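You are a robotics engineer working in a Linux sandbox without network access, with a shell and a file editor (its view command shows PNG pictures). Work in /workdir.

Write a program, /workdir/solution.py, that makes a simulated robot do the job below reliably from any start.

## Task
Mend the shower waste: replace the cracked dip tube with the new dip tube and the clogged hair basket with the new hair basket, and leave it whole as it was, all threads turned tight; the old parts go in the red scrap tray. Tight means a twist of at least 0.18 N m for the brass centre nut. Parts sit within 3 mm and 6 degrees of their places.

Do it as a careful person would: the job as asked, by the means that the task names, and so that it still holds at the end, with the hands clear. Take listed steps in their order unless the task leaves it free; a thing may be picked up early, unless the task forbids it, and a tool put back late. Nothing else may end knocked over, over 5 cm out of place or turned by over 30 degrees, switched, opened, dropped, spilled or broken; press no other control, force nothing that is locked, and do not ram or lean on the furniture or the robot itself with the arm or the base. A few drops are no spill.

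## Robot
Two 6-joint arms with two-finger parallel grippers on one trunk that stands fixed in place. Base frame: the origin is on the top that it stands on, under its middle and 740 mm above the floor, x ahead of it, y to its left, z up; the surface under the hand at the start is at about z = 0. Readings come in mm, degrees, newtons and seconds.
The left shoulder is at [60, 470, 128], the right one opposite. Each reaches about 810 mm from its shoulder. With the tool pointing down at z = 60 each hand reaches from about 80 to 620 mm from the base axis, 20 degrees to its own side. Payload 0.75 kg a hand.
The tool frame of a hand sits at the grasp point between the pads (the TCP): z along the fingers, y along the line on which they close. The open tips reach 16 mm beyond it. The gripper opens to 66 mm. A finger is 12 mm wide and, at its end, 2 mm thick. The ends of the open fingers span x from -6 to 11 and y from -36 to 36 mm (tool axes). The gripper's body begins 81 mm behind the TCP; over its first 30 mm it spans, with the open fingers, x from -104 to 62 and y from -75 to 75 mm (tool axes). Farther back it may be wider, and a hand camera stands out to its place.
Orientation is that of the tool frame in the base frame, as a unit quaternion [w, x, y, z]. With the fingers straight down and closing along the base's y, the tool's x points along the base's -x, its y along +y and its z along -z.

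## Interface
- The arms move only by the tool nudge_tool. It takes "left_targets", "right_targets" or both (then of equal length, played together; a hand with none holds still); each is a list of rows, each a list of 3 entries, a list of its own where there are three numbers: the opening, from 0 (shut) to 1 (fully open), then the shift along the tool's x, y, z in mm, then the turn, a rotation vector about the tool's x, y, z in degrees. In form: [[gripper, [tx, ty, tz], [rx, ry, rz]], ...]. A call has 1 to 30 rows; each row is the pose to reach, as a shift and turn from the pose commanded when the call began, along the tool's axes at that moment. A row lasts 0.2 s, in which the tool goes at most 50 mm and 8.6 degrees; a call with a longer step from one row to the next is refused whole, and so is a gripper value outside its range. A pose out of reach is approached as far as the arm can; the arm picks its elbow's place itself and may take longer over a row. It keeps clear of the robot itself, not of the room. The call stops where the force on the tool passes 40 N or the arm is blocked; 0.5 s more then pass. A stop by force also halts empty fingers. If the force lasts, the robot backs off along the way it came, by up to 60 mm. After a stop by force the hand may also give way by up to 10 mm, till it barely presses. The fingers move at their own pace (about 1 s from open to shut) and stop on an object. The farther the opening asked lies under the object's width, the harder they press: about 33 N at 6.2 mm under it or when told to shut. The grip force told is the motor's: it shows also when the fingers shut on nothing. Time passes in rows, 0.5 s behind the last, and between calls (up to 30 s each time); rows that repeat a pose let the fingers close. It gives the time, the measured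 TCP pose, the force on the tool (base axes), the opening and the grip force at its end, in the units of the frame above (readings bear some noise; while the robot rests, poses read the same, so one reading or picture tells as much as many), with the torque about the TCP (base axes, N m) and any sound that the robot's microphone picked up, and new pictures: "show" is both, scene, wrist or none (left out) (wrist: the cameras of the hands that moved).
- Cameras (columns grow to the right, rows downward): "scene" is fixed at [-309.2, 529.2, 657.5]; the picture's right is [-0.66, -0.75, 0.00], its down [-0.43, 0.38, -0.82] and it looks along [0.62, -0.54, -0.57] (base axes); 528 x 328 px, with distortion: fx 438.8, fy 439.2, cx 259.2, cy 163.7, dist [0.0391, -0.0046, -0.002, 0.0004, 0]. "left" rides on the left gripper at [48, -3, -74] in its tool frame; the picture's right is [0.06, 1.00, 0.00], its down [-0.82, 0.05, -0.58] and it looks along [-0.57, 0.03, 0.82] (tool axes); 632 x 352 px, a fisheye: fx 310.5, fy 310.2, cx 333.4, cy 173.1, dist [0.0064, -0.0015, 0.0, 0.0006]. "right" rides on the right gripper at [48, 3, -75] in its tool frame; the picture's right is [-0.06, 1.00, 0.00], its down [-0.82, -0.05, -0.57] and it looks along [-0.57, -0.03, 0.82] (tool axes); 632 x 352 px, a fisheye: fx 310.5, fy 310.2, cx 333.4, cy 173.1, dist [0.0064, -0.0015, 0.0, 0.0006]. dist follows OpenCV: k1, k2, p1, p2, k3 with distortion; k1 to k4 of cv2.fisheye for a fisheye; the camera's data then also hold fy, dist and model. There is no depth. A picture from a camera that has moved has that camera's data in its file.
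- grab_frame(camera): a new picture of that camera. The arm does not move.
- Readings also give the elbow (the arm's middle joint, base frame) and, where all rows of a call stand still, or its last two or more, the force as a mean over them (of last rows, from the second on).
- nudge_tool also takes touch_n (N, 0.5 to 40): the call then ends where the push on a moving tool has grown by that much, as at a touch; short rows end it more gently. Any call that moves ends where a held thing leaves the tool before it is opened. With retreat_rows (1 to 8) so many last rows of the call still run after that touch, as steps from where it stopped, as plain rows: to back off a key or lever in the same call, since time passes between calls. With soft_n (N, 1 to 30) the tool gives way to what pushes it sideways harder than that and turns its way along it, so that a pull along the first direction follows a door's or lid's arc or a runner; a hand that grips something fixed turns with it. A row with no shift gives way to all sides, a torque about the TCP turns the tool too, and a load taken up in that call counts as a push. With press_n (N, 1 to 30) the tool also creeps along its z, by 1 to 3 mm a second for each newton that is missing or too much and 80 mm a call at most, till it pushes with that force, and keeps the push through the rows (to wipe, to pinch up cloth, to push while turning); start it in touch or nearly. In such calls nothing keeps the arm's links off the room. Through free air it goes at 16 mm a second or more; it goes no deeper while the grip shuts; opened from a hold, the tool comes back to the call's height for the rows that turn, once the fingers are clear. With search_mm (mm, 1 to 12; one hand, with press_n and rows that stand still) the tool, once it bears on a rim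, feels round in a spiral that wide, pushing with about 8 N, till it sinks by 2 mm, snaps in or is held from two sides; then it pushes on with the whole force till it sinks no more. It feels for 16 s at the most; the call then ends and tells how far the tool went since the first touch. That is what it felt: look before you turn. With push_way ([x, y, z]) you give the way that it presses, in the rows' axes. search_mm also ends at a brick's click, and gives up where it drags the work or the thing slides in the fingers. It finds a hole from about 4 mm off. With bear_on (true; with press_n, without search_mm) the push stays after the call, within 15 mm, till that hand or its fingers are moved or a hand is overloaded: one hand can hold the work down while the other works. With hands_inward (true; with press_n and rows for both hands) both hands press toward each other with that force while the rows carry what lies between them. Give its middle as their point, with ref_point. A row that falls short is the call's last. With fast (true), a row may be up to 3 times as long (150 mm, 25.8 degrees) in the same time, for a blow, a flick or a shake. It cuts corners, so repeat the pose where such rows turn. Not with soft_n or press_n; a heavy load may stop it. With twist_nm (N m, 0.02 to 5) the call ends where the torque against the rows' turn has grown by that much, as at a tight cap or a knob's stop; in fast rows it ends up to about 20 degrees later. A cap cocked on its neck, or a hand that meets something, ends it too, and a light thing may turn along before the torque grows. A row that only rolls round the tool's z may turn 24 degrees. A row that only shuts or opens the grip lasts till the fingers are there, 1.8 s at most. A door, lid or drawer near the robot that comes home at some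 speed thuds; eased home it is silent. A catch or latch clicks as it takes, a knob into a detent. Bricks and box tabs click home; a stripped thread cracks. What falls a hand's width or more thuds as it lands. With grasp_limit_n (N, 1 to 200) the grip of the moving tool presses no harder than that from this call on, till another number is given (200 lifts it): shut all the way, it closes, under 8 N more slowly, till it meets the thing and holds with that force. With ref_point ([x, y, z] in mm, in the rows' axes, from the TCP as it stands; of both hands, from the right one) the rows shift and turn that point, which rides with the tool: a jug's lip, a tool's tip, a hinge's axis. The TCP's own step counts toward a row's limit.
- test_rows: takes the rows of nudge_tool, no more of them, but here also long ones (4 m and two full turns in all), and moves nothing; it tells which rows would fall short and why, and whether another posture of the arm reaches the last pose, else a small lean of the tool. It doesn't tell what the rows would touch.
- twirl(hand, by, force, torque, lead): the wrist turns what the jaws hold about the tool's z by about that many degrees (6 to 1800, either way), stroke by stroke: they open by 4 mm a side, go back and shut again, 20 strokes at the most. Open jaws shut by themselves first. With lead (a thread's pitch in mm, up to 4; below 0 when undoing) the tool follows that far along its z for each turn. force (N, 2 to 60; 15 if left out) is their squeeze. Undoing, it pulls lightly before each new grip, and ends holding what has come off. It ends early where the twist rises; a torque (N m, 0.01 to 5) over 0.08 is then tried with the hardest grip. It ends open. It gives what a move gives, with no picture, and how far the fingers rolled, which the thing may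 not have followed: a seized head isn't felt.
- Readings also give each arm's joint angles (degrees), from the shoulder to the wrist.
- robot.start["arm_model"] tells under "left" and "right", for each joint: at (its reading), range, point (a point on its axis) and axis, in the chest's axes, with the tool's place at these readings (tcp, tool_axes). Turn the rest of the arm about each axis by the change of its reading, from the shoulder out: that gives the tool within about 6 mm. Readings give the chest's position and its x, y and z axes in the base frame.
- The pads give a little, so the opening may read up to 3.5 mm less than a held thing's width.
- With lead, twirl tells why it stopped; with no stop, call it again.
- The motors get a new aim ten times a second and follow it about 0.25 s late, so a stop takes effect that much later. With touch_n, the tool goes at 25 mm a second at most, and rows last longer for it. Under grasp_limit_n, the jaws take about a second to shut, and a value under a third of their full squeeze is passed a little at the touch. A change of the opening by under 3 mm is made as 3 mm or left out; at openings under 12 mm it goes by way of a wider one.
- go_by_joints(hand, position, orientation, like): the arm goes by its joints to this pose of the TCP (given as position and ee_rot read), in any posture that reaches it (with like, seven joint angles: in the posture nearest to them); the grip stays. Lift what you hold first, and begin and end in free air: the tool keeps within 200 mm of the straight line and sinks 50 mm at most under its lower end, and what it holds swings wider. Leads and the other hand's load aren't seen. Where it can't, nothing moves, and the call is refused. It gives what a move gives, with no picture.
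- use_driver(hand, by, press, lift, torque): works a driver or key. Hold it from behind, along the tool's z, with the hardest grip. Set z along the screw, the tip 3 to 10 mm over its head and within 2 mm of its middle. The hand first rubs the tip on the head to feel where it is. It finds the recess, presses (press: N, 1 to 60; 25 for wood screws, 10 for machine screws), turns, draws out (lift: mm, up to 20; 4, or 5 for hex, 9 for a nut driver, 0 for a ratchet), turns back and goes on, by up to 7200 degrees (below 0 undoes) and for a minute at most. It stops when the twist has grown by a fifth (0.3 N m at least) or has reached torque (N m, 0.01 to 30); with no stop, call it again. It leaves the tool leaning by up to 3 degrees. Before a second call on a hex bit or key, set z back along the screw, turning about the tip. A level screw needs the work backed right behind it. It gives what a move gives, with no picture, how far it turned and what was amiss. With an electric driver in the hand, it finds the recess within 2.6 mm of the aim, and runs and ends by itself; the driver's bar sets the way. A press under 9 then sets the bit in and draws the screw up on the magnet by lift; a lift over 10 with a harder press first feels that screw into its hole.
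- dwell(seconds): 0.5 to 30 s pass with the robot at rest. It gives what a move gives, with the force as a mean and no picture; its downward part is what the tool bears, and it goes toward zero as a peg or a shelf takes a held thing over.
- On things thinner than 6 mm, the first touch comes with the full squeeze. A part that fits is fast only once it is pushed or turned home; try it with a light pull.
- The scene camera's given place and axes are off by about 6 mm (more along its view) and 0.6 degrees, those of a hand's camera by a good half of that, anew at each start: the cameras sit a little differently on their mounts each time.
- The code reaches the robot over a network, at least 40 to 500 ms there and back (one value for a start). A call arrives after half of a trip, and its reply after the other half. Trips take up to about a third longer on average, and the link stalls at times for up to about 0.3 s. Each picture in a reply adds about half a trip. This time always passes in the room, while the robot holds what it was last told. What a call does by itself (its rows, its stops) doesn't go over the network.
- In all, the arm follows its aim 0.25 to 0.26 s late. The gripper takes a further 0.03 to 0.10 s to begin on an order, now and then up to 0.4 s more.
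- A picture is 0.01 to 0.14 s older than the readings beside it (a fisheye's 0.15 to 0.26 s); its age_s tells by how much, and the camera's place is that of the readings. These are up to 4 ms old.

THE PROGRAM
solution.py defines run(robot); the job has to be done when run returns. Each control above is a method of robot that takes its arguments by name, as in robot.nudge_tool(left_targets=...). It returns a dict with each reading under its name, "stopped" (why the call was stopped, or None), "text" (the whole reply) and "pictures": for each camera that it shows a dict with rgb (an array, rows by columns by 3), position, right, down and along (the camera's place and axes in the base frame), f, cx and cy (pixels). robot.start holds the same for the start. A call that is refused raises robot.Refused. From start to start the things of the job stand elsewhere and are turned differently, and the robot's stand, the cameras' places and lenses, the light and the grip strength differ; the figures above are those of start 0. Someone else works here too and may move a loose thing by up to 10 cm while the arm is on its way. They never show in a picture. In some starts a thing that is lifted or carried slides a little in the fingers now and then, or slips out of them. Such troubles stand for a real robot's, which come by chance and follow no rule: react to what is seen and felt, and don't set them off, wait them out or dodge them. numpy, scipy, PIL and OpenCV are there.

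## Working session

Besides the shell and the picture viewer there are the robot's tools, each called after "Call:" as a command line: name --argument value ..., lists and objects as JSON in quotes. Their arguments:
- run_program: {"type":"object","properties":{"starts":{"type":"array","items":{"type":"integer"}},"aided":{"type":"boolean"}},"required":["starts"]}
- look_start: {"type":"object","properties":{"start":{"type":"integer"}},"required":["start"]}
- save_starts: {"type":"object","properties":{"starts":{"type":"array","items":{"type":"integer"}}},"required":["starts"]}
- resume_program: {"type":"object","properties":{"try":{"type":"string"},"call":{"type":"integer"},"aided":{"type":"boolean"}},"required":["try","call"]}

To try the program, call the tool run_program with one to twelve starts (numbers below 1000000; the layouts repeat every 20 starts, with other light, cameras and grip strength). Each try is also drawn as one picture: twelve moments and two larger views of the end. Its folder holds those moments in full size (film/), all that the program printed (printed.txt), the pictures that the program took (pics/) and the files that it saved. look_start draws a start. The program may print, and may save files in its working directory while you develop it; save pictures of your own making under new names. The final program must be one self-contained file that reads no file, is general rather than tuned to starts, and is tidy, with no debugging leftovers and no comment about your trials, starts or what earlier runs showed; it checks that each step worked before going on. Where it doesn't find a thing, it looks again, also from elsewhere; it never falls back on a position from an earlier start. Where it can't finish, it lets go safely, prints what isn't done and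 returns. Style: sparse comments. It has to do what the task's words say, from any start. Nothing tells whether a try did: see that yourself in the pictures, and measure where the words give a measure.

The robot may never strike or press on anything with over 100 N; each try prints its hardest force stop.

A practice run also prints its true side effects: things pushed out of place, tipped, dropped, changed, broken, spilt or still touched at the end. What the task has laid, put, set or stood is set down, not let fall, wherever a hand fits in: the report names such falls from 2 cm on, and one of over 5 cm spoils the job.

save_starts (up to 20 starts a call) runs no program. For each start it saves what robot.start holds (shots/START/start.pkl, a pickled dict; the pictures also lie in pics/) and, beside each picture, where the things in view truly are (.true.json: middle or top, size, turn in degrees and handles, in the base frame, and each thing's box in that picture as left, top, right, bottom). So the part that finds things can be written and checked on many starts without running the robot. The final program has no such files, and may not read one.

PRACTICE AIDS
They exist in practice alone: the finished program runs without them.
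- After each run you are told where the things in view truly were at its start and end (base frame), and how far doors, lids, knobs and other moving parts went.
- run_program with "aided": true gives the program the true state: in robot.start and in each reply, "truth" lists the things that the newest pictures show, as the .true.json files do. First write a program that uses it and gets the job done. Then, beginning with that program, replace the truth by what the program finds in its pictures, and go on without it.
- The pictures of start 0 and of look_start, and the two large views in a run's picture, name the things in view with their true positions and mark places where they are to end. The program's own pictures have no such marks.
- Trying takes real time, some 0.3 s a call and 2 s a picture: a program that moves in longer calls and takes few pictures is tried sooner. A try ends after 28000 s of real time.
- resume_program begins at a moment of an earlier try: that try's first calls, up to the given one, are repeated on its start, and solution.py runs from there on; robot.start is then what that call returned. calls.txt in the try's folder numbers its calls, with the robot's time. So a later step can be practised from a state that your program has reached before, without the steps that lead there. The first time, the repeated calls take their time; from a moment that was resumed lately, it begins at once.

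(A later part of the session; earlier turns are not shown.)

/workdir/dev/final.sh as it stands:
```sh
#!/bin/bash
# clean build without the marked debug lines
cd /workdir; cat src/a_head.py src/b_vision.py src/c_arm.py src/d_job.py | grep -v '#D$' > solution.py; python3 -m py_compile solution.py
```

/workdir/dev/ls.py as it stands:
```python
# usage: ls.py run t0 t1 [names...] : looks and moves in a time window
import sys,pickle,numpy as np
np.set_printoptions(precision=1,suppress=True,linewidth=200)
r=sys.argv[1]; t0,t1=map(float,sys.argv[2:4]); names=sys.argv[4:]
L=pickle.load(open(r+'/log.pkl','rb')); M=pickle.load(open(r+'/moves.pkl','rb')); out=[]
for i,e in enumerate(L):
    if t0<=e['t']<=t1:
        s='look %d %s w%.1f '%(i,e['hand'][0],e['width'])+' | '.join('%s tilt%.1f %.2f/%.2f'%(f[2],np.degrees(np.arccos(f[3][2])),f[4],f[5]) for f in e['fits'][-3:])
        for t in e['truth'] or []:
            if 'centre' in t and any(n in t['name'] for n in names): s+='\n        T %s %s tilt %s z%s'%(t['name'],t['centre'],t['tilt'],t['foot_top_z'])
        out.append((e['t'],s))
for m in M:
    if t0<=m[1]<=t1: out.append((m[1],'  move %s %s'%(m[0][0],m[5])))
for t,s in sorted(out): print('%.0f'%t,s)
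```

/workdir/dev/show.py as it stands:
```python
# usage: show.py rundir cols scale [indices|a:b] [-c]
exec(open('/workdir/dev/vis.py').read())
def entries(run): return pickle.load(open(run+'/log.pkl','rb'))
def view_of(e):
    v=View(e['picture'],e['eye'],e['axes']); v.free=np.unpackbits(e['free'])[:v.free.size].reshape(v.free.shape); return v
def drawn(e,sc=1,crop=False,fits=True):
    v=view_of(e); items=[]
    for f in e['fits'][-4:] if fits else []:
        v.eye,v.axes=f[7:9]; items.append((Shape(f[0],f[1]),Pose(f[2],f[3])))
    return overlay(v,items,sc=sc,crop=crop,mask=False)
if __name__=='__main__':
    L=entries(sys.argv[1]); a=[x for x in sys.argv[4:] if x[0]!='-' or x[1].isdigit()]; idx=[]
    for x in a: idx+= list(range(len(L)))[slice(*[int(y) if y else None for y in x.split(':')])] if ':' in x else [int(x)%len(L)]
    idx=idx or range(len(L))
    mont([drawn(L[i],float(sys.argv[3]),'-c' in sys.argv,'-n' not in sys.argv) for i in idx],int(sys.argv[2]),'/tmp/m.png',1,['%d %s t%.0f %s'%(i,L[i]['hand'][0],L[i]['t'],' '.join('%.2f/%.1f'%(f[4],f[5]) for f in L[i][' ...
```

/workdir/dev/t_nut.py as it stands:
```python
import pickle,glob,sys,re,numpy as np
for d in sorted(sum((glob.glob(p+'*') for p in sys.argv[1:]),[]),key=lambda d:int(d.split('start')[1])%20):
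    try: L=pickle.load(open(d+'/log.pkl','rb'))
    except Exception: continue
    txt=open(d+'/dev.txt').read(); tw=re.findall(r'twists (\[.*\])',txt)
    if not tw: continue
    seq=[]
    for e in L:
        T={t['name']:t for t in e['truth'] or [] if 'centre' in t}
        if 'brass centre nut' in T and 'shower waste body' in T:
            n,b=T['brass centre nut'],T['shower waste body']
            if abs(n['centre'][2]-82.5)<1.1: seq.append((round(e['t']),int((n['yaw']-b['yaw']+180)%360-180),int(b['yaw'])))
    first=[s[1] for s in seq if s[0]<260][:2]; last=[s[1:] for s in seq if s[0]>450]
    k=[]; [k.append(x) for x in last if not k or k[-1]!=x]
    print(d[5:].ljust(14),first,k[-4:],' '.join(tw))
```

Call:
run_program --starts '[60,61,62,63,64,65,66,68,69,72,75,78]' --aided true

```text
start 60: the program ran to its end; ended at 1087 s after 343 calls; force stops 0; side effects: sw tube old was dropped, not set down; picture: runs/046_start60/film.png
truly, at the start (base frame, mm): shower waste body middle [285.0, -32.0, 45.0], turned -95.0 degrees; new dip tube middle [269.0, 302.0, 28.0], turned -171.0 degrees; new hair basket middle [263.0, 166.0, 19.0], turned -88.0 degrees; chrome waste cover middle [275.0, -31.0, 90.0], turned -95.0 degrees; cracked dip tube middle [275.0, -31.0, 42.0], turned -95.0 degrees; red scrap tray top [252.0, -283.0, 4.0], turned -108.0 degrees; waste spares tray middle [275.0, 235.0, 19.0], turned -90.0 degrees; shower waste leaflet middle [533.0, -52.0, 133.0], turned -90.0 degrees; red scrap tray middle [252.0, -283.0, 14.0], turned -108.0 degrees
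truly, at the end (base frame, mm): shower waste body middle [283.0, -34.0, 45.0], turned -94.0 degrees; new dip tube middle [269.0, 302.0, 28.0], turned -171.0 degrees; new hair basket middle [263.0, 166.0, 19.0], turned -88.0 degrees; brass centre nut middle [114.0, -112.0, 7.0], turned -108.0 degrees; chrome waste cover middle [59.0, -199.0, 23.0], turned -95.0 degrees; cracked dip tube middle [339.0, -608.0, 33.0], turned 128.0 degrees; clogged hair basket middle [205.0, -265.0, 19.0], turned -106.0 degrees; red scrap tray top [252.0, -283.0, 4.0], turned -108.0 degrees; red scrap tray middle [252.0, -283.0, 14.0], turned -108.0 degrees; waste spares tray middle [275.0, 235.0, 19.0], turned -90.0 degrees; tap grease tub middle [432.0, -564.0, 20.0], turned -110.0 degrees
t173 Again: the cover got away.
t394 Again: the nut got away.
t1054 Stopped, as the cracked tube was not found. Not done: scrap the cracked tube, fit the new tube, fit the new basket, tighten the nut, put on the cover.

start 61: the program ran to its end; ended at 1205 s after 550 calls; force stops 0; side effects: none; picture: runs/046_start61/film.png
truly, at the start (base frame, mm): shower waste body middle [204.0, -27.0, 45.0], turned -76.0 degrees; new dip tube middle [316.0, 295.0, 28.0], turned 53.0 degrees; new hair basket middle [199.0, 262.0, 19.0], turned -167.0 degrees; chrome waste cover middle [194.0, -29.0, 90.0], turned -76.0 degrees; red scrap tray top [285.0, -242.0, 4.0], turned -91.0 degrees; waste spares tray middle [275.0, 235.0, 19.0], turned -90.0 degrees; red scrap tray middle [285.0, -242.0, 14.0], turned -91.0 degrees; shower waste leaflet middle [527.0, -18.0, 133.0], turned -88.0 degrees
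truly, at the end (base frame, mm): shower waste body middle [201.0, -36.0, 45.0], turned -72.0 degrees; new dip tube middle [191.0, -38.0, 42.0], turned 12.0 degrees; new hair basket middle [191.0, -38.0, 60.0], turned 176.0 degrees; chrome waste cover middle [191.0, -39.0, 90.0], turned -77.0 degrees; cracked dip tube middle [335.0, -239.0, 28.0], turned -105.0 degrees; clogged hair basket middle [230.0, -243.0, 19.0], turned -101.0 degrees; red scrap tray top [285.0, -242.0, 4.0], turned -91.0 degrees; waste spares tray middle [275.0, 235.0, 19.0], turned -90.0 degrees; red scrap tray middle [285.0, -242.0, 14.0], turned -91.0 degrees; thread tape reel middle [412.0, 557.0, 23.0], turned -90.0 degrees; thread tape reel middle [410.0, 560.0, 8.0], turned -90.0 degrees; tap grease tub middle [430.0, -560.0, 20.0], turned -110.0 degrees
t399 Again: the clogged basket got away.
t507 Again: the cracked tube got away.
t694 Again: the new basket got away.
t837 Again: the nut got away.

start 62: the program ran to its end; ended at 1272 s after 533 calls; force stops 0; side effects: none; picture: runs/046_start62/film.png
truly, at the start (base frame, mm): shower waste body middle [354.0, -116.0, 45.0], turned -70.0 degrees; new dip tube middle [362.0, 187.0, 29.0], turned -21.0 degrees; new hair basket middle [250.0, 154.0, 19.0], turned -1.0 degrees; chrome waste cover middle [344.0, -120.0, 90.0], turned -70.0 degrees; cracked dip tube middle [344.0, -120.0, 42.0], turned -70.0 degrees; clogged hair basket middle [344.0, -120.0, 60.0], turned -70.0 degrees; red scrap tray top [288.0, -349.0, 4.0], turned -87.0 degrees; waste spares tray middle [302.0, 144.0, 19.0], turned -88.0 degrees; red scrap tray middle [288.0, -349.0, 14.0], turned -87.0 degrees; shower waste leaflet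 middle [570.0, -100.0, 133.0], turned -90.0 degrees
truly, at the end (base frame, mm): shower waste body middle [364.0, -111.0, 45.0], turned -73.0 degrees; new dip tube middle [355.0, -114.0, 42.0], turned -46.0 degrees; new hair basket middle [356.0, -114.0, 60.0], turned -7.0 degrees; brass centre nut middle [355.0, -114.0, 82.0], turned -18.0 degrees; chrome waste cover middle [355.0, -114.0, 90.0], turned -71.0 degrees; cracked dip tube middle [354.0, -332.0, 28.0], turned 131.0 degrees; clogged hair basket middle [244.0, -341.0, 19.0], turned -90.0 degrees; red scrap tray middle [288.0, -349.0, 14.0], turned -87.0 degrees; waste spares tray middle [302.0, 144.0, 19.0], turned -88.0 degrees; thread tape reel middle [462.0, 457.0, 23.0], turned -90.0 degrees; thread tape reel middle [460.0, 460.0, 8.0], turned -90.0 degrees
t350 Again: the nut got away.
t376 Again: the nut could not be gripped.
t653 Again: the cracked tube got away.

start 63: the program ran to its end; ended at 1260 s after 565 calls; force stops 0; side effects: none; picture: runs/046_start63/film.png
truly, at the start (base frame, mm): shower waste body middle [335.0, 52.0, 45.0], turned -131.0 degrees; new dip tube middle [387.0, 342.0, 29.0], turned 111.0 degrees; new hair basket middle [250.0, 266.0, 21.0], turned -90.0 degrees; chrome waste cover middle [327.0, 59.0, 90.0], turned -131.0 degrees; red scrap tray top [283.0, -230.0, 4.0], turned -113.0 degrees; waste spares tray middle [320.0, 306.0, 19.0], turned -90.0 degrees; red scrap tray middle [283.0, -230.0, 14.0], turned -113.0 degrees; shower waste leaflet middle [576.0, 117.0, 133.0], turned -91.0 degrees
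truly, at the end (base frame, mm): shower waste body middle [329.0, 57.0, 45.0], turned -131.0 degrees; new dip tube middle [322.0, 64.0, 42.0], turned -74.0 degrees; new hair basket middle [322.0, 64.0, 60.0], turned -104.0 degrees; chrome waste cover middle [322.0, 63.0, 90.0], turned -135.0 degrees; cracked dip tube middle [330.0, -243.0, 28.0], turned -153.0 degrees; clogged hair basket middle [239.0, -206.0, 19.0], turned -138.0 degrees; red scrap tray top [283.0, -230.0, 4.0], turned -113.0 degrees; red scrap tray middle [283.0, -230.0, 14.0], turned -113.0 degrees; waste spares tray middle [319.0, 306.0, 19.0], turned -91.0 degrees; tap grease tub middle [480.0, -510.0, 20.0], turned -110.0 degrees
t545 Again: the new tube got away.
t835 Again: the new basket got away.

start 64: the program ran to its end; ended at 1163 s after 602 calls; force stops 0; side effects: none; picture: runs/046_start64/film.png
truly, at the start (base frame, mm): shower waste body middle [349.0, -59.0, 45.0], turned -76.0 degrees; new dip tube middle [347.0, 194.0, 30.0], turned -93.0 degrees; new hair basket middle [257.0, 219.0, 20.0], turned 9.0 degrees; chrome waste cover middle [339.0, -62.0, 90.0], turned -76.0 degrees; cracked dip tube middle [339.0, -62.0, 42.0], turned -76.0 degrees; red scrap tray top [275.0, -305.0, 4.0], turned -76.0 degrees; waste spares tray middle [303.0, 216.0, 19.0], turned -93.0 degrees; red scrap tray middle [275.0, -305.0, 14.0], turned -76.0 degrees; shower waste leaflet middle [579.0, -43.0, 133.0], turned -88.0 degrees
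truly, at the end (base frame, mm): shower waste body middle [348.0, -60.0, 45.0], turned -76.0 degrees; new dip tube middle [337.0, -62.0, 42.0], turned -109.0 degrees; new hair basket middle [337.0, -63.0, 60.0], turned 5.0 degrees; brass centre nut middle [338.0, -63.0, 82.0], turned -75.0 degrees; chrome waste cover middle [178.0, -27.0, 23.0], turned 144.0 degrees; cracked dip tube middle [314.0, -285.0, 28.0], turned -104.0 degrees; clogged hair basket middle [232.0, -306.0, 19.0], turned -101.0 degrees; red scrap tray top [275.0, -305.0, 4.0], turned -76.0 degrees; red scrap tray middle [275.0, -305.0, 14.0], turned -76.0 degrees; waste spares tray middle [302.0, 217.0, 19.0], turned -93.0 degrees
t317 Again: the nut got away.
t567 Again: the new basket got away.
t989 Again: the cover got away.
t1022 Again: the cover could not be gripped.
t1049 Again: the cover could not be gripped.
t1079 Again: the cover could not be gripped.
t1112 Again: the cover could not be gripped.
t1152 Again: the cover could not be gripped.
t1152 Stopped, as the cover could not be gripped. Not done: put on the cover.

start 65: the program ran to its end; ended at 1197 s after 614 calls; force stops 0; side effects: none; picture: runs/046_start65/film.png
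truly, at the start (base frame, mm): shower waste body middle [158.0, -14.0, 45.0], turned -94.0 degrees; new dip tube middle [266.0, 227.0, 30.0], turned -90.0 degrees; new hair basket middle [151.0, 206.0, 21.0], turned -90.0 degrees; chrome waste cover middle [148.0, -13.0, 90.0], turned -94.0 degrees; red scrap tray top [183.0, -254.0, 4.0], turned -99.0 degrees; shower waste leaflet middle [483.0, 43.0, 133.0], turned -90.0 degrees; waste spares tray middle [221.0, 247.0, 19.0], turned -90.0 degrees; red scrap tray middle [183.0, -254.0, 14.0], turned -99.0 degrees
truly, at the end (base frame, mm): shower waste body middle [159.0, -13.0, 45.0], turned -95.0 degrees; new dip tube middle [149.0, -13.0, 42.0], turned -82.0 degrees; new hair basket middle [149.0, -13.0, 60.0], turned -100.0 degrees; brass centre nut middle [149.0, -12.0, 82.0], turned -124.0 degrees; chrome waste cover middle [115.0, -169.0, 38.0], turned 77.0 degrees; cracked dip tube middle [225.0, -244.0, 28.0], turned -118.0 degrees; clogged hair basket middle [136.0, -241.0, 19.0], turned -104.0 degrees; red scrap tray top [183.0, -255.0, 4.0], turned -99.0 degrees; red scrap tray middle [183.0, -255.0, 14.0], turned -99.0 degrees; waste spares tray middle [221.0, 247.0, 19.0], turned -90.0 degrees; thread tape reel middle [362.0, 557.0, 23.0], turned -90.0 degrees; thread tape reel middle [360.0, 560.0, 8.0], turned -90.0 degrees; tap grease tub middle [380.0, -560.0, 20.0], turned -110.0 degrees
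t421 Again: the cracked tube got away.
t557 Again: the new tube got away.
t738 Again: the nut got away.
t1022 Again: the cover got away.
t1069 Again: the cover could not be gripped.
t1106 Again: the cover could not be gripped.
t1142 Again: the cover could not be gripped.
t1163 Again: the cover could not be gripped.
t1192 Again: the cover could not be gripped.
t1192 Stopped, as the cover could not be gripped. Not done: put on the cover.

start 66: the program ran to its end; ended at 1081 s after 533 calls; force stops 0; side effects: none; picture: runs/046_start66/film.png
truly, at the start (base frame, mm): shower waste body middle [328.0, 40.0, 45.0], turned -62.0 degrees; new dip tube middle [370.0, 265.0, 30.0], turned -90.0 degrees; new hair basket middle [255.0, 245.0, 21.0], turned -90.0 degrees; chrome waste cover middle [319.0, 35.0, 90.0], turned -62.0 degrees; cracked dip tube middle [319.0, 35.0, 42.0], turned -62.0 degrees; red scrap tray top [252.0, -227.0, 4.0], turned -66.0 degrees; waste spares tray middle [325.0, 285.0, 19.0], turned -90.0 degrees; red scrap tray middle [252.0, -227.0, 14.0], turned -66.0 degrees; shower waste leaflet middle [587.0, 44.0, 133.0], turned -90.0 degrees
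truly, at the end (base frame, mm): shower waste body middle [327.0, 39.0, 45.0], turned -61.0 degrees; new dip tube middle [318.0, 34.0, 42.0], turned -117.0 degrees; new hair basket middle [318.0, 34.0, 60.0], turned -103.0 degrees; chrome waste cover middle [319.0, 34.0, 90.0], turned -61.0 degrees; cracked dip tube middle [294.0, -192.0, 28.0], turned -75.0 degrees; clogged hair basket middle [208.0, -237.0, 19.0], turned -66.0 degrees; red scrap tray top [252.0, -227.0, 4.0], turned -66.0 degrees; red scrap tray middle [252.0, -227.0, 14.0], turned -66.0 degrees; waste spares tray middle [325.0, 287.0, 19.0], turned -90.0 degrees; tap grease tub middle [480.0, -510.0, 20.0], turned -110.0 degrees
t445 Again: the cracked tube got away.
t573 Again: the new tube got away.
t701 Again: the new basket got away.
t1023 Again: the cover got away.

start 68: the program ran to its end; ended at 950 s after 483 calls; force stops 0; side effects: none; picture: runs/046_start68/film.png
truly, at the start (base frame, mm): shower waste body middle [295.0, -52.0, 45.0], turned -59.0 degrees; new dip tube middle [256.0, 255.0, 28.0], turned 85.0 degrees; new hair basket middle [267.0, 127.0, 19.0], turned 37.0 degrees; chrome waste cover middle [286.0, -57.0, 90.0], turned -59.0 degrees; clogged hair basket middle [286.0, -57.0, 60.0], turned -59.0 degrees; red scrap tray top [278.0, -327.0, 4.0], turned -68.0 degrees; waste spares tray middle [255.0, 191.0, 19.0], turned -82.0 degrees; red scrap tray middle [278.0, -327.0, 14.0], turned -68.0 degrees; shower waste leaflet middle [573.0, -72.0, 133.0], turned -88.0 degrees
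truly, at the end (base frame, mm): shower waste body middle [293.0, -54.0, 45.0], turned -60.0 degrees; new dip tube middle [284.0, -59.0, 42.0], turned 67.0 degrees; new hair basket middle [285.0, -60.0, 60.0], turned 58.0 degrees; brass centre nut middle [285.0, -59.0, 82.0], turned -93.0 degrees; chrome waste cover middle [285.0, -59.0, 90.0], turned -59.0 degrees; cracked dip tube middle [327.0, -284.0, 28.0], turned -89.0 degrees; clogged hair basket middle [245.0, -337.0, 19.0], turned -87.0 degrees; red scrap tray top [278.0, -327.0, 4.0], turned -68.0 degrees; red scrap tray middle [278.0, -327.0, 14.0], turned -68.0 degrees; waste spares tray middle [255.0, 191.0, 19.0], turned -82.0 degrees; thread tape reel middle [462.0, 507.0, 23.0], turned -90.0 degrees; thread tape reel middle [460.0, 510.0, 8.0], turned -90.0 degrees
t331 Again: the nut got away.
t556 Again: the new tube got away.

start 69: the program ran to its end; ended at 2040 s after 753 calls; force stops 0; side effects: none; picture: runs/046_start69/film.png
truly, at the start (base frame, mm): shower waste body middle [304.0, -12.0, 45.0], turned -91.0 degrees; new dip tube middle [371.0, 251.0, 28.0], turned 75.0 degrees; new hair basket middle [255.0, 145.0, 21.0], turned -90.0 degrees; chrome waste cover middle [294.0, -12.0, 90.0], turned -91.0 degrees; cracked dip tube middle [294.0, -12.0, 42.0], turned -91.0 degrees; red scrap tray top [307.0, -261.0, 4.0], turned -76.0 degrees; red scrap tray middle [307.0, -261.0, 14.0], turned -76.0 degrees; shower waste leaflet middle [575.0, -72.0, 133.0], turned -90.0 degrees; waste spares tray middle [325.0, 185.0, 19.0], turned -90.0 degrees
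truly, at the end (base frame, mm): shower waste body middle [301.0, -17.0, 45.0], turned -91.0 degrees; new dip tube middle [291.0, -17.0, 42.0], turned 54.0 degrees; new hair basket middle [291.0, -17.0, 60.0], turned -98.0 degrees; brass centre nut middle [291.0, -17.0, 82.0], turned -83.0 degrees; chrome waste cover middle [291.0, -17.0, 90.0], turned -96.0 degrees; cracked dip tube middle [358.0, -234.0, 28.0], turned -103.0 degrees; clogged hair basket middle [261.0, -262.0, 19.0], turned -109.0 degrees; red scrap tray top [307.0, -261.0, 4.0], turned -76.0 degrees; red scrap tray middle [307.0, -261.0, 14.0], turned -76.0 degrees; waste spares tray middle [325.0, 185.0, 19.0], turned -90.0 degrees; thread tape reel middle [462.0, 507.0, 23.0], turned -90.0 degrees; thread tape reel middle [460.0, 510.0, 8.0], turned -90.0 degrees
t404 Again: the nut got away.
t555 Again: the cracked tube got away.
t729 Again: the new tube got away.
t779 Again: the new tube could not be gripped.
t799 Again: the new tube could not be gripped.
t824 Again: the new tube could not be gripped.
t1597 Again: the new basket got away.
t1962 Again: the cover got away.

start 72: the program ran to its end; ended at 1316 s after 594 calls; force stops 0; side effects: none; picture: runs/046_start72/film.png
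truly, at the start (base frame, mm): shower waste body middle [201.0, 6.0, 45.0], turned -86.0 degrees; new dip tube middle [261.0, 274.0, 29.0], turned -119.0 degrees; new hair basket middle [146.0, 245.0, 19.0], turned 126.0 degrees; chrome waste cover middle [191.0, 6.0, 90.0], turned -86.0 degrees; red scrap tray top [197.0, -252.0, 4.0], turned -59.0 degrees; tap grease tub middle [380.0, -560.0, 20.0], turned -110.0 degrees; waste spares tray middle [225.0, 235.0, 19.0], turned -90.0 degrees; shower waste leaflet middle [480.0, 13.0, 133.0], turned -90.0 degrees; red scrap tray middle [197.0, -252.0, 14.0], turned -59.0 degrees
truly, at the end (base frame, mm): shower waste body middle [202.0, 4.0, 45.0], turned -85.0 degrees; chrome waste cover middle [192.0, 3.0, 90.0], turned -87.0 degrees; cracked dip tube middle [242.0, -220.0, 28.0], turned -109.0 degrees; clogged hair basket middle [160.0, -278.0, 19.0], turned -96.0 degrees; red scrap tray top [197.0, -252.0, 4.0], turned -59.0 degrees; red scrap tray middle [197.0, -252.0, 14.0], turned -59.0 degrees; waste spares tray middle [225.0, 235.0, 19.0], turned -90.0 degrees; tap grease tub middle [380.0, -560.0, 20.0], turned -110.0 degrees
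t222 Again: the cover got away.
t491 Again: the clogged basket got away.
t668 Again: the new tube got away.
t896 Again: the nut got away.
t1240 Again: the cover got away.

start 75: the program ran to its end; ended at 1315 s after 518 calls; force stops 0; side effects: none; picture: runs/046_start75/film.png
truly, at the start (base frame, mm): shower waste body middle [294.0, 8.0, 45.0], turned -87.0 degrees; new dip tube middle [307.0, 240.0, 30.0], turned -95.0 degrees; new hair basket middle [220.0, 293.0, 19.0], turned 1.0 degrees; chrome waste cover middle [284.0, 7.0, 90.0], turned -87.0 degrees; clogged hair basket middle [284.0, 7.0, 60.0], turned -87.0 degrees; red scrap tray top [255.0, -202.0, 4.0], turned -97.0 degrees; red scrap tray middle [255.0, -202.0, 14.0], turned -97.0 degrees; shower waste leaflet middle [521.0, 53.0, 133.0], turned -90.0 degrees; waste spares tray middle [264.0, 264.0, 19.0], turned -95.0 degrees
truly, at the end (base frame, mm): shower waste body middle [295.0, 7.0, 45.0], turned -86.0 degrees; new dip tube middle [285.0, 7.0, 42.0], turned 131.0 degrees; new hair basket middle [284.0, 6.0, 60.0], turned -18.0 degrees; brass centre nut middle [285.0, 6.0, 91.0], turned -96.0 degrees; chrome waste cover middle [46.0, 198.0, 23.0], turned -85.0 degrees; cracked dip tube middle [322.0, -172.0, 28.0], turned 35.0 degrees; clogged hair basket middle [208.0, -191.0, 19.0], turned -89.0 degrees; red scrap tray top [255.0, -201.0, 4.0], turned -97.0 degrees; waste spares tray middle [264.0, 264.0, 19.0], turned -95.0 degrees; red scrap tray middle [255.0, -201.0, 14.0], turned -97.0 degrees; tap grease tub middle [430.0, -510.0, 20.0], turned -110.0 degrees; thread tape reel middle [412.0, 607.0, 23.0], turned -90.0 degrees; thread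 tape reel middle [410.0, 610.0, 8.0], turned -90.0 degrees
t181 Again: the cover got away.
t480 Again: the cracked tube got away.
t982 Again: the new tube got away.
t1026 Again: the new tube could not be gripped.
t1186 Again: the nut got away.
t1216 Again: the nut could not be gripped.
t1244 Again: the nut could not be gripped.
t1270 Again: the nut could not be gripped.
t1292 Again: the nut could not be gripped.
t1311 Again: the nut could not be gripped.
t1311 Stopped, as the nut could not be gripped. Not done: tighten the nut, put on the cover.

start 78: the program ran to its end; ended at 1154 s after 581 calls; force stops 0; side effects: none; picture: runs/046_start78/film.png
truly, at the start (base frame, mm): shower waste body middle [249.0, 43.0, 45.0], turned -109.0 degrees; new dip tube middle [362.0, 328.0, 28.0], turned -102.0 degrees; new hair basket middle [256.0, 302.0, 19.0], turned -82.0 degrees; chrome waste cover middle [240.0, 46.0, 90.0], turned -109.0 degrees; red scrap tray top [308.0, -236.0, 4.0], turned -83.0 degrees; waste spares tray middle [297.0, 279.0, 19.0], turned -99.0 degrees; shower waste leaflet middle [569.0, 90.0, 133.0], turned -89.0 degrees; red scrap tray middle [308.0, -236.0, 14.0], turned -83.0 degrees; thread tape reel middle [462.0, 607.0, 23.0], turned -90.0 degrees; thread tape reel middle [460.0, 610.0, 8.0], turned -90.0 degrees
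truly, at the end (base frame, mm): shower waste body middle [248.0, 49.0, 45.0], turned -109.0 degrees; chrome waste cover middle [238.0, 52.0, 90.0], turned -108.0 degrees; cracked dip tube middle [348.0, -215.0, 28.0], turned 173.0 degrees; clogged hair basket middle [261.0, -272.0, 19.0], turned -116.0 degrees; red scrap tray top [309.0, -235.0, 4.0], turned -84.0 degrees; waste spares tray middle [304.0, 284.0, 19.0], turned -99.0 degrees; red scrap tray middle [309.0, -235.0, 14.0], turned -84.0 degrees; tap grease tub middle [480.0, -510.0, 20.0], turned -110.0 degrees
t303 Again: the nut got away.
t439 Again: the clogged basket got away.
t569 Again: the cracked tube got away.
t764 Again: the new basket got away.
t1096 Again: the cover got away.
```

```bash
cd /workdir; echo "--- 62"; grep -n "twists" runs/046_start62/dev.txt | sed 's/.*twists/twists/'; grep -B1 "twists" runs/046_start62/dev.txt | cut -c1-200; python3 dev/t_nut.py runs/046_; echo "--- 64"; sed -n '/close_cover/,$p' runs/046_start64/dev.txt | cut -c1-200 | head -60
```

```text
--- 62
twists [ 0 12 23 28 28 34 37]
83.9 83.4 82.7 81.9 81.2 80.7 80.1 79.0 78.5 77.7 77.1 76.4 75.5   ! 482 1182.7 right stopped in row 14 (right hand): the torque grew by the amount asked; the commanded pose is now the measured one
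twists [ 0 12 23 28 28 34 37]
046_start61    [0, 0] [(-161, -72), (0, -72), (-85, -72), (-95, -72)] [ 0  6 20 20 20 30 36 42]
046_start62    [0, 0] [(-11, -72), (151, -72), (62, -72), (55, -73)] [ 0 12 23 28 28 34 37]
046_start63    [0, 0] [(-54, -130), (108, -130), (2, -131), (-12, -131)] [ 0 16 25 31 36 32 31 30 23 19  9 -3  6 22 22]
046_start64    [0, 0] [(116, -75), (18, -75), (2, -75), (1, -76)] [ 0 12 19 22 32 29 24 21 14  2  7 16 22 26 27] [ 0  3  8 18 32 42 43]
046_start65    [0, 0] [(-84, -93), (76, -93), (-11, -94), (-29, -95)] [ 0  9 12 15 24 19 12 12 -1  7 23 26 32 36 39]
046_start66    [0, 0] [(-64, -61), (98, -61), (10, -61), (-5, -61)] [ 0  2 12 14 14 20 31 31 36 44]
046_start68    [0, 0] [(-82, -59), (79, -59), (-23, -59), (-33, -60)] [ 0 20 24 26 22 20 18  6  4 18 30 38 42]
046_start69    [0, 0] [(-62, -90), (98, -90), (22, -90), (8, -91)] [ 0  8 14 14 17 20 27 33 31 40 36]
046_start72    [0] [(-41, -85), (123, -85), (17, -85), (7, -85)] [ 0 20 18 20 18  0  6 14 20 27 27 34 36]
046_start78    [0, 0] [(-6, -108), (153, -108), (45, -108), (33, -109)] [ 0 14 20 14 16  3  8 17 24 25 27 30 38 39]
--- 64
464 t871 close_cover 
466 t873 pick_up right cover
grip cost -18.0 way 0 slope 0 lean 0 tool 0 room 48.0
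469 t880 take right cover
477 t892 insert right cover
  ! 479 897.6 right heard: thud
  SLIP cover [ 238.9 -197.   117.6]
480 t898 locate right cover
483 t902 search right cover
485 t909 examine right cover
examined 0.34 (array([186.1, -21.1,   8.7]), 4)
     T chrome waste cover [178.0, -27.0, 23.0] yaw 144.0 tilt 180 [0.0, 45.0]
499 t945 examine right cover
examined 0.46 (array([ 327.1, -267.4,   11.8]), 0)
     T chrome waste cover [178.0, -27.0, 23.0] yaw 144.0 tilt 180 [0.0, 45.0]
Again: the cover got away.
[s8.pkl call 515]
515 t989 close_cover 
517 t996 pick_up right cover
grip cost 14.6 way 270 slope 0 lean 0 tool 0 room -1.4
521 t1003 take right cover
  ! 526 1016.0 right stopped in row 5 (right hand): the force on the tool changed by as much as was asked; the commanded pose now lies on the row's line, as far along as the tool got
  ! 527 1017.4 right stopped in row 3 (right hand): the force on the tool changed by as much as was asked; the commanded pose now lies on the row's line, as far along as the tool got
  ! 528 1018.9 right stopped in row 3 (right hand): the force on the tool changed by as much as was asked; the commanded pose now lies on the row's line, as far along as the tool got
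Again: the cover could not be gripped.
[s8.pkl call 531]
531 t1022 close_cover 
534 t1030 pick_up right cover
grip cost 17.7 way 0 slope 0 lean 0 tool 0 room -1.8
538 t1037 take right cover
  ! 541 1042.4 right stopped in row 3 (right hand): the force on the tool changed by as much as was asked; the commanded pose now lies on the row's line, as far along as the tool got
  ! 542 1043.8 right stopped in row 2 (right hand): the force on the tool changed by as much as was asked; the commanded pose now lies on the row's line, as far along as the tool got
  ! 543 1045.2 right stopped in row 2 (right hand): the force on the tool changed by as much as was asked; the commanded pose now lies on the row's line, as far along as the tool got
Again: the cover could not be gripped.
[s8.pkl call 546]
546 t1049 close_cover 
549 t1054 pick_up right cover
grip cost 36.6 way 315 slope 0 lean 0 tool 0 room -3.6
553 t1062 take right cover
  ! 558 1072.3 right stopped in row 5 (right hand): the force on the tool changed by as much as was asked; the commanded pose now lies on the row's line, as far along as the tool got
  ! 559 1073.8 right stopped in row 3 (right hand): the force on the tool changed by as much as was asked; the commanded pose now lies on the row's line, as far along as the tool got
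  ! 560 1075.2 right stopped in row 3 (right hand): the force on the tool changed by as much as was asked; the commanded pose now lies on the row's line, as far along as the tool got
Again: the cover could not be gripped.
[s8.pkl call 563]
563 t1079 close_cover 
566 t1085 pick_up right cover
grip cost 32.8 way 105 slope -10 lean 0 tool 10 room -2.9
570 t1092 take right cover
  ! 575 1105.7 right stopped in row 6 (right hand): the force on the tool changed by as much as was asked; the commanded pose now lies on the row's line, as far along as the tool got
  ! 576 1107.2 right stopped in row 3 (right hand): the force on the tool changed by as much as was asked; the commanded pose now lies on the row's line, as far along as the tool got
  ! 577 1108.7 right stopped in row 3 (right hand): the force on the tool changed by as much as was asked; the commanded pose now lies on the row's line, as far along as the tool got
Again: the cover could not be gripped.
[s8.pkl call 580]
580 t1112 close_cover 
583 t1121 pick_up right cover
grip cost 34.3 way 225 slope -5 lean 0 tool 5 room -3.1
587 t1128 take right cover
  ! 594 1145.1 right stopped in row 3 (right hand): the force on the tool changed by as much as was asked; the commanded pose now lies on the row's line, as far along as the tool got
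  ! 595 1146.6 right stopped in row 3 (right hand): the force on the tool changed by as much as was asked; the commanded pose now lies on the row's line, as far along as the tool got
  ! 596 1148.2 right stopped in row 3 (right hand): the force on the tool changed by as much as was asked; the commanded pose now lies on the row's line, as far along as the tool got
```

```bash
cd /workdir; echo "--- 65"; sed -n '/close_cover/,$p' runs/046_start65/dev.txt | cut -c1-200 | head -50; echo "--- 75"; sed -n '/do_up_nut/,$p' runs/046_start75/dev.txt | cut -c1-200 | head -50
```

```text
--- 65
483 t966 close_cover 
485 t968 pick_up right cover
grip cost -18.0 way 0 slope 0 lean 0 tool 0 room 56.6
488 t974 take right cover
497 t987 insert right cover
sight (array([ 0.1, -0.5,  1.2]), 0.75, 0.42)
  SLIP cover [147.6 -29.3 108.2]
502 t995 locate right cover
505 t999 search right cover
507 t1005 examine right cover
examined 0.62 (array([157.8, -19.9,  92.2]), 0)
     T chrome waste cover [115.0, -169.0, 38.0] yaw 77.0 tilt 177 [12.0, 64.0]
Again: the cover got away.
[s8.pkl call 513]
513 t1022 close_cover 
515 t1036 pick_up right cover
grip cost -18.0 way 0 slope 0 lean 0 tool 0 room 11.0
517 t1039 take right cover
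Again: the cover could not be gripped.
[s8.pkl call 538]
538 t1069 close_cover 
540 t1072 pick_up right cover
grip cost -17.5 way 45 slope 0 lean 0 tool 0 room 10.2
542 t1074 take right cover
Again: the cover could not be gripped.
[s8.pkl call 563]
563 t1106 close_cover 
565 t1110 pick_up right cover
grip cost -17.5 way 315 slope 0 lean 0 tool 0 room 10.0
567 t1112 take right cover
Again: the cover could not be gripped.
[s8.pkl call 586]
586 t1142 close_cover 
588 t1146 pick_up right cover
grip cost -17.1 way 90 slope 0 lean 0 tool 0 room 9.8
590 t1148 take right cover
Again: the cover could not be gripped.
[s8.pkl call 598]
598 t1163 close_cover 
600 t1169 pick_up right cover
grip cost -16.6 way 135 slope 0 lean 0 tool 0 room 10.6
602 t1171 take right cover
Again: the cover could not be gripped.
Stopped, as the cover could not be gripped. Not done: put on the cover.
613 t1192 leave 
--- 75
427 t1141 do_up_nut 
427 t1141 pick_up left nut
grip cost -18.0 way 0 slope 0 lean 0 tool 0 room 14.7
430 t1147 take left nut
439 t1159 insert left nut
  SLIP nut [279.6   6.9 101.6]
444 t1167 locate left nut
447 t1170 search left nut
449 t1174 examine left nut
examined 0.59 (array([281.8, -95.3, 113.5]), 54)
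     T brass centre nut [285.0, 6.0, 91.0] yaw -96.0 tilt 0 [84.0, 98.0]
Again: the nut got away.
[s7.pkl call 455]
455 t1186 do_up_nut 
455 t1186 pick_up left nut
grip cost -12.2 way 447 slope 26 lean 0 tool 39 room 33.6
457 t1196 take left nut
Again: the nut could not be gripped.
[s7.pkl call 468]
468 t1216 do_up_nut 
468 t1216 pick_up left nut
grip cost -10.3 way 207 slope 26 lean 0 tool 52 room 22.7
471 t1225 take left nut
Again: the nut could not be gripped.
[s7.pkl call 481]
481 t1244 do_up_nut 
481 t1244 pick_up left nut
grip cost -9.5 way 402 slope 21 lean 0 tool 57 room 17.2
483 t1251 take left nut
Again: the nut could not be gripped.
[s7.pkl call 493]
493 t1270 do_up_nut 
493 t1270 pick_up left nut
grip cost -6.6 way 357 slope 1 lean 0 tool 55 room 12.2
495 t1276 take left nut
Again: the nut could not be gripped.
[s7.pkl call 505]
505 t1292 do_up_nut 
505 t1292 pick_up left nut
grip cost -6.5 way 312 slope 1 lean 0 tool 55 room 24.2
507 t1296 take left nut
Again: the nut could not be gripped.
Stopped, as the nut could not be gripped. Not done: tighten the nut, put on the cover.
517 t1311 leave 
```

```bash
cd /workdir; dev/final.sh; python3 dev/ls.py runs/046_start75 1167 1197 | grep look | cut -c1-150; python3 dev/ls.py runs/046_start64 898 950 | grep look | cut -c1-120;  python3 dev/ls.py runs/046_start65 995 1040 | grep look | cut -c1-120
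```

```text
1174 look 101 l w66.1 [279.7   3.    2.6] tilt0.1 0.30/1.00
1182 look 102 l w66.1 [ 283.7 -100.6  109.4] tilt53.9 0.61/1.00 | [ 311.2 -155.5   65.5] tilt53.1 0.50/1.00 | [ 290.5 -112.5   93.2] tilt3.7 0.46/1.00
1184 look 103 l w66.1 [283.5 -99.4 106.5] tilt54.2 0.58/1.00 | [ 312.1 -156.7   63.2] tilt53.1 0.43/1.00 | [ 285.3 -102.4   96.8] tilt2.9 0.49/1.00
1186 look 104 l w66.1 [ 283.9 -100.4  109.4] tilt53.3 0.60/1.00 | [ 311.7 -155.7   65.2] tilt52.4 0.48/1.00 | [ 291.1 -117.7   87.8] tilt1.9 0.54/1.00
1196 look 105 l w66.1 [ 287.8 -110.8  109.6] tilt53.9 0.48/1.00 | [ 319.7 -193.6    0. ] tilt0.0 0.21/1.00
909 look 94 r w65.7 [330.6 -60.4  75.3] tilt0.2 0.79/1.00 | [171.5 -21.4   4.9] tilt1.2 0.68/0.31
915 look 95 r w65.7 [186.  -22.8 -13.9] tilt4.3 0.49/0.98 | [167.2 -20.2 -20. ] tilt1.1 0.19/0.96
925 look 96 r w65.7 [188.1 -26.5 -14.6] tilt4.2 0.18/0.79 | [160.3 -15.5 -17.2] tilt2.4 0.48/0.96
933 look 97 r w65.7 [179.9 -15.4 -19.3] tilt6.8 0.36/1.00 | [162.5 -17.3 -21.2] tilt4.0 0.23/0.96
945 look 98 r w65.7 [331.  -59.8  74.7] tilt0.3 0.69/1.00 | [ 329.6 -276.4    0.5] tilt4.0 0.43/0.59
1005 look 102 r w66.0 [151.6 -12.5  76.5] tilt0.5 0.67/1.00 | [155.2   6.6   7.7] tilt0.9 0.49/1.00
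1011 look 103 r w66.0 [142.6 -16.6  69.4] tilt0.2 0.63/0.94 | [135.1  -8.   49.6] tilt16.9 0.38/0.93 | [160.  -17.2  44.
1018 look 104 r w66.0 [157.8 -19.9  69.5] tilt0.1 0.63/0.95 | [144.4 -15.4  48.3] tilt15.2 0.47/1.00 | [168.1  -6.2  49.
1022 look 105 r w66.0 [149.5 -22.3  69.5] tilt0.1 0.60/0.92 | [139.3 -11.2  48.8] tilt21.6 0.37/0.90 | [165.7 -13.6  44.
1036 look 106 r w66.0 [152.1 -11.3  -0.4] tilt0.1 0.89/0.58
1039 look 107 r w66.0 [144.8 -10.6  66.6] tilt0.1 0.67/0.76 | [166.1 -16.4   0. ] tilt0.0 0.21/1.00
```

```bash
cd /workdir; python3 dev/show.py runs/046_start75 2 1 101 102 && cp /tmp/m.png /tmp/a.png; python3 dev/show.py runs/046_start64 2 1 95 97 -n && cp /tmp/m.png /tmp/b.png; python3 dev/show.py runs/046_start65 2 1 102 105 && python3 -c "
import cv2,numpy as np
cv2.imwrite('/tmp/m.png',np.vstack([cv2.imread(f) for f in ('/tmp/a.png','/tmp/b.png','/tmp/m.png')]))"
```

```text
(no output)
```

View /tmp/m.png

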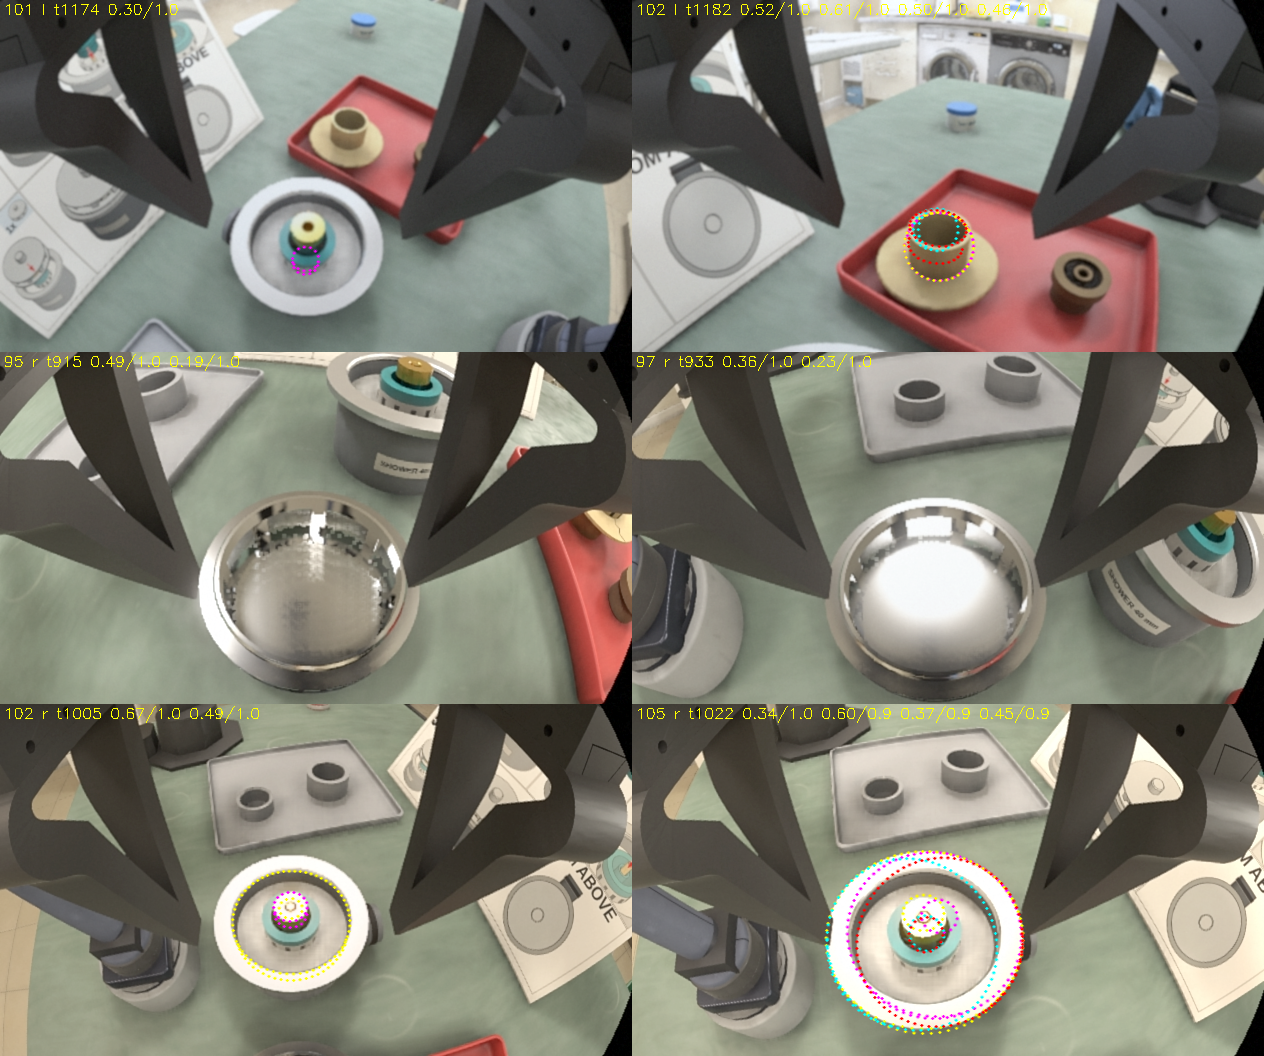

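```bash
cd /workdir; cp -r src old/src_046; cat dev/mkcases.py dev/t_case.py; grep -n "self.parts" src/d_job.py
```

```text
# builds dev/cases.pkl: near (3 views) and wide (1 view) cases with the truth
exec(open('/workdir/dev/show.py').read().split("if __name__")[0])
import re, os
TRUE = {'cover': 'chrome waste cover', 'nut': 'brass centre nut', 'clogged basket': 'clogged hair basket', 'cracked tube': 'cracked dip tube', 'new tube': 'new dip tube', 'new basket': 'new hair basket'}
STACK={1:['old_tube','old_basket','nut'],2:['old_tube','old_basket'],3:['old_tube'],4:[],5:[],6:['new_tube'],7:['new_tube','new_basket'],8:['new_tube','new_basket','nut']}
STEP={'cover':1,'nut':2,'clogged basket':3,'cracked tube':4,'new tube':5,'new basket':6}
slim=lambda e:{k:v for k,v in e.items() if k not in('fits','truth')}
def aim(es):
    A=np.zeros((3,3)); b=np.zeros(3)
    for e in es:
        d=unit(e['tool']@[-1/3,0,1]); M=np.eye(3)-np.outer(d,d); A+=M; b+=M@e['position']
    return np.linalg.solve(A+1e-6*np.eye(3),b)
near,wide=[],[]
for d in pickle.load(open('dev/drops.pkl','rb')):
    base=dict(src='039_%d'%d['s'],name=d['name'],truth=d['truth'],waste=d['waste'],stack=STACK[STEP[d['name']]])
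    wide.append(dict(base,view=slim(d['views'][0]),point=np.r_[d['at'][:2],50]))
    if len(d['views'])==5: near.append(dict(base,views=[slim(e) for e in d['views'][2:]],middle=np.array(d['truth']['centre'])+[5,-5,6.]))
for r in sorted(glob.glob('runs/04[0-9]_start*')+glob.glob('runs/0[5-9][0-9]_start*')):
    if not os.path.exists(r+'/log.pkl'): continue
    T=open(r+'/dev.txt').read().split('\n')
    if not any(' examine ' in l for l in T): continue
    L=entries(r); step=0; ts=np.array([e['t'] for e in L])
    for l in T:
        m=re.match(r'\[s(\d).pkl',l)
        if m: step=int(m[1])
        m=re.match(r'\d+ t(\d+) (examine|search) (left|right) (.*)',l)
        if not m or m[4] not in TRUE: continue
        i=int(np.searchsorted(ts,float(m[1])+0.6)); es=L[i:i+(3 if m[2]=='examine' else 1)]
        t=next((t for e in L[i:i+6] for t in e['truth'] or [] if t['name']==TRUE[m[4]] and 'centre' in t),None)
        if not t or not es: continue
        body=[f for e in L[:i] for f in e['fits'] if f[0][0][0]==66 and f[4]>.5][-1]
        base=dict(src=r[5:].replace('start',''),name=m[4],truth=t,waste=body[2],stack=STACK[step or STEP[m[4]]])
        if m[2]=='examine' and len(es)==3: near.append(dict(base,views=[slim(e) for e in es],middle=aim(es)))
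        if m[2]=='search':
            e=es[0]; wide.append(dict(base,view=slim(e),point=e['position']-e['tool']@[60,0,-180]))
pickle.dump((near,wide),open('dev/cases.pkl','wb')); print(len(near),len(wide))
for k,c in enumerate(near): print(k,c['src'],c['name'],c['truth']['tilt'],(c['middle']-c['truth']['centre']).round(),'r %.0f z %.0f'%(norm((c['truth']['centre']-c['waste'])[:2]),c['truth']['centre'][2]))
import sys,io,contextlib
exec(open('/workdir/dev/show.py').read().split("if __name__")[0])
exec(open('/workdir/src/d_job.py').read())
near,wide=pickle.load(open('dev/cases.pkl','rb'))
_A=Arm; Arm=lambda *a:None; J=Job(None); Arm=_A
def setup(c):
    J.restack([getattr(J,n) for n in c['stack']]); J.waste.pose=Pose(c['waste'])
    return next(p for p in J.parts if p.name==c['name']),[(J.waste.shape,J.waste.pose)]
def pick(a): return [int(x) for x in a.split(',')] if ',' in a else list(range(200))[slice(*[int(y) if y else None for y in a.split(':')])]
if __name__=='__main__' and sys.argv[1]=='near':
    for k in pick(sys.argv[2]):
        if k>=len(near): break
        c=near[k]; part,others=setup(c); DEBUG=[]; t0=time.time()
        m,p=part.made_out([view_of(e) for e in c['views']],c['middle'],others)
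        if p: pickle.dump((p.foot,p.axis),open('/tmp/pose%d.pkl'%k,'wb'))
        off=norm(c['middle']-c['truth']['centre'])
        if p is None: print(k,c['name'],'None','off %.0f'%off); continue
        alt=max([d for d in DEBUG if angle(d[1].axis,p.axis)>30 or norm(d[1].foot-p.foot)>15],key=lambda d:d[0],default=None)
        e=p.at(part.shape.height/2)-c['truth']['centre']; ok=abs(angle(p.axis,UP)-c['truth']['tilt'])<7 and norm(e)<15
        print('%2d %-14s true %3d off %3.0f | %s %.2f tilt %3.0f err %s | alt %s  %.0fs'%(k,c['name'],c['truth']['tilt'],off,'ok ' if ok else 'BAD',m,angle(p.axis,UP),e.round(),alt and '%.2f tilt %.0f'%(alt[0],angle(alt[1].axis,UP)),time.time()-t0),flush=True)
if __name__=='__main__' and sys.argv[1]=='wide':
    sel=[k for k,c in enumerate(wide) if c['name']=='nut' or c['truth']['tilt']>5 or norm((c['truth']['centre']-c['waste'])[:2])<80] if sys.argv[2]!='all' else range(len(wide))
    for k in sel[int(sys.argv[3])::2]:
        c=wide[k]; part,others=setup(c); t0=time.time(); v=view_of(c['view']); T=np.array(c['truth']['centre'],float); h=part.shape.height/2
        up=v.fit(part.shape,Pose(c['point']*[1,1,0]+2*UP),170,8,4)
        G=v.guesses(part,c['point'],150,45,part.step*6//5,others)
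        def tag(p):
            d=p.at(h)-T; ray=unit(T-v.eye); return '%.2f%s'%(v.merit(part,p),'*' if norm(d)<28 else '~' if norm(np.cross(d,ray))<22 else ' ')
        print('%2d %-7s %-14s tilt %3d r %3.0f z %2.0f d %3.0f | up %s | %s | %.0fs'%(k,c['src'],c['name'],c['truth']['tilt'],norm((T-c['waste'])[:2]),T[2],norm((T-c['point'])[:2]),tag(up),' '.join(tag(g) for g in G[:6]),time.time()-t0),flush=True)

if __name__=='__main__' and sys.argv[1]=='grip':
    import types
    R=types.SimpleNamespace(start=pickle.load(open('shots/0/start.pkl','rb'))); arms={n:Arm(R,n) for n in ('left','right')}
    J.tray=(np.array([900,900,4.]),0)
    for k in pick(sys.argv[2]):
        c=near[k]; part,others=setup(c)
        for q in J.parts: q.pose=Pose([900,900,0])
        part.pose=Pose(*pickle.load(open('/tmp/pose%d.pkl'%k,'rb'))); arm=arms[c['views'][0]['hand']]; t0=time.time()
        print(k,c['name'],c['truth']['tilt'],'r %.0f'%J.waste.pose.offset(part.middle())[0],end=': ')
        try: J.choose_grip(arm,part,arm.toward(part.pose.foot),arm.slant(part.pose.foot*[1,1,0]+(CLEAR+40)*UP),[])
        except Retry as e: print(e)
89:        self.parts = self.stack + [self.new_tube, self.new_basket]
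251:        things = [self.waste] + [other for other in self.parts if other is not part and other not in self.stack]
378:        for other in self.parts:
```

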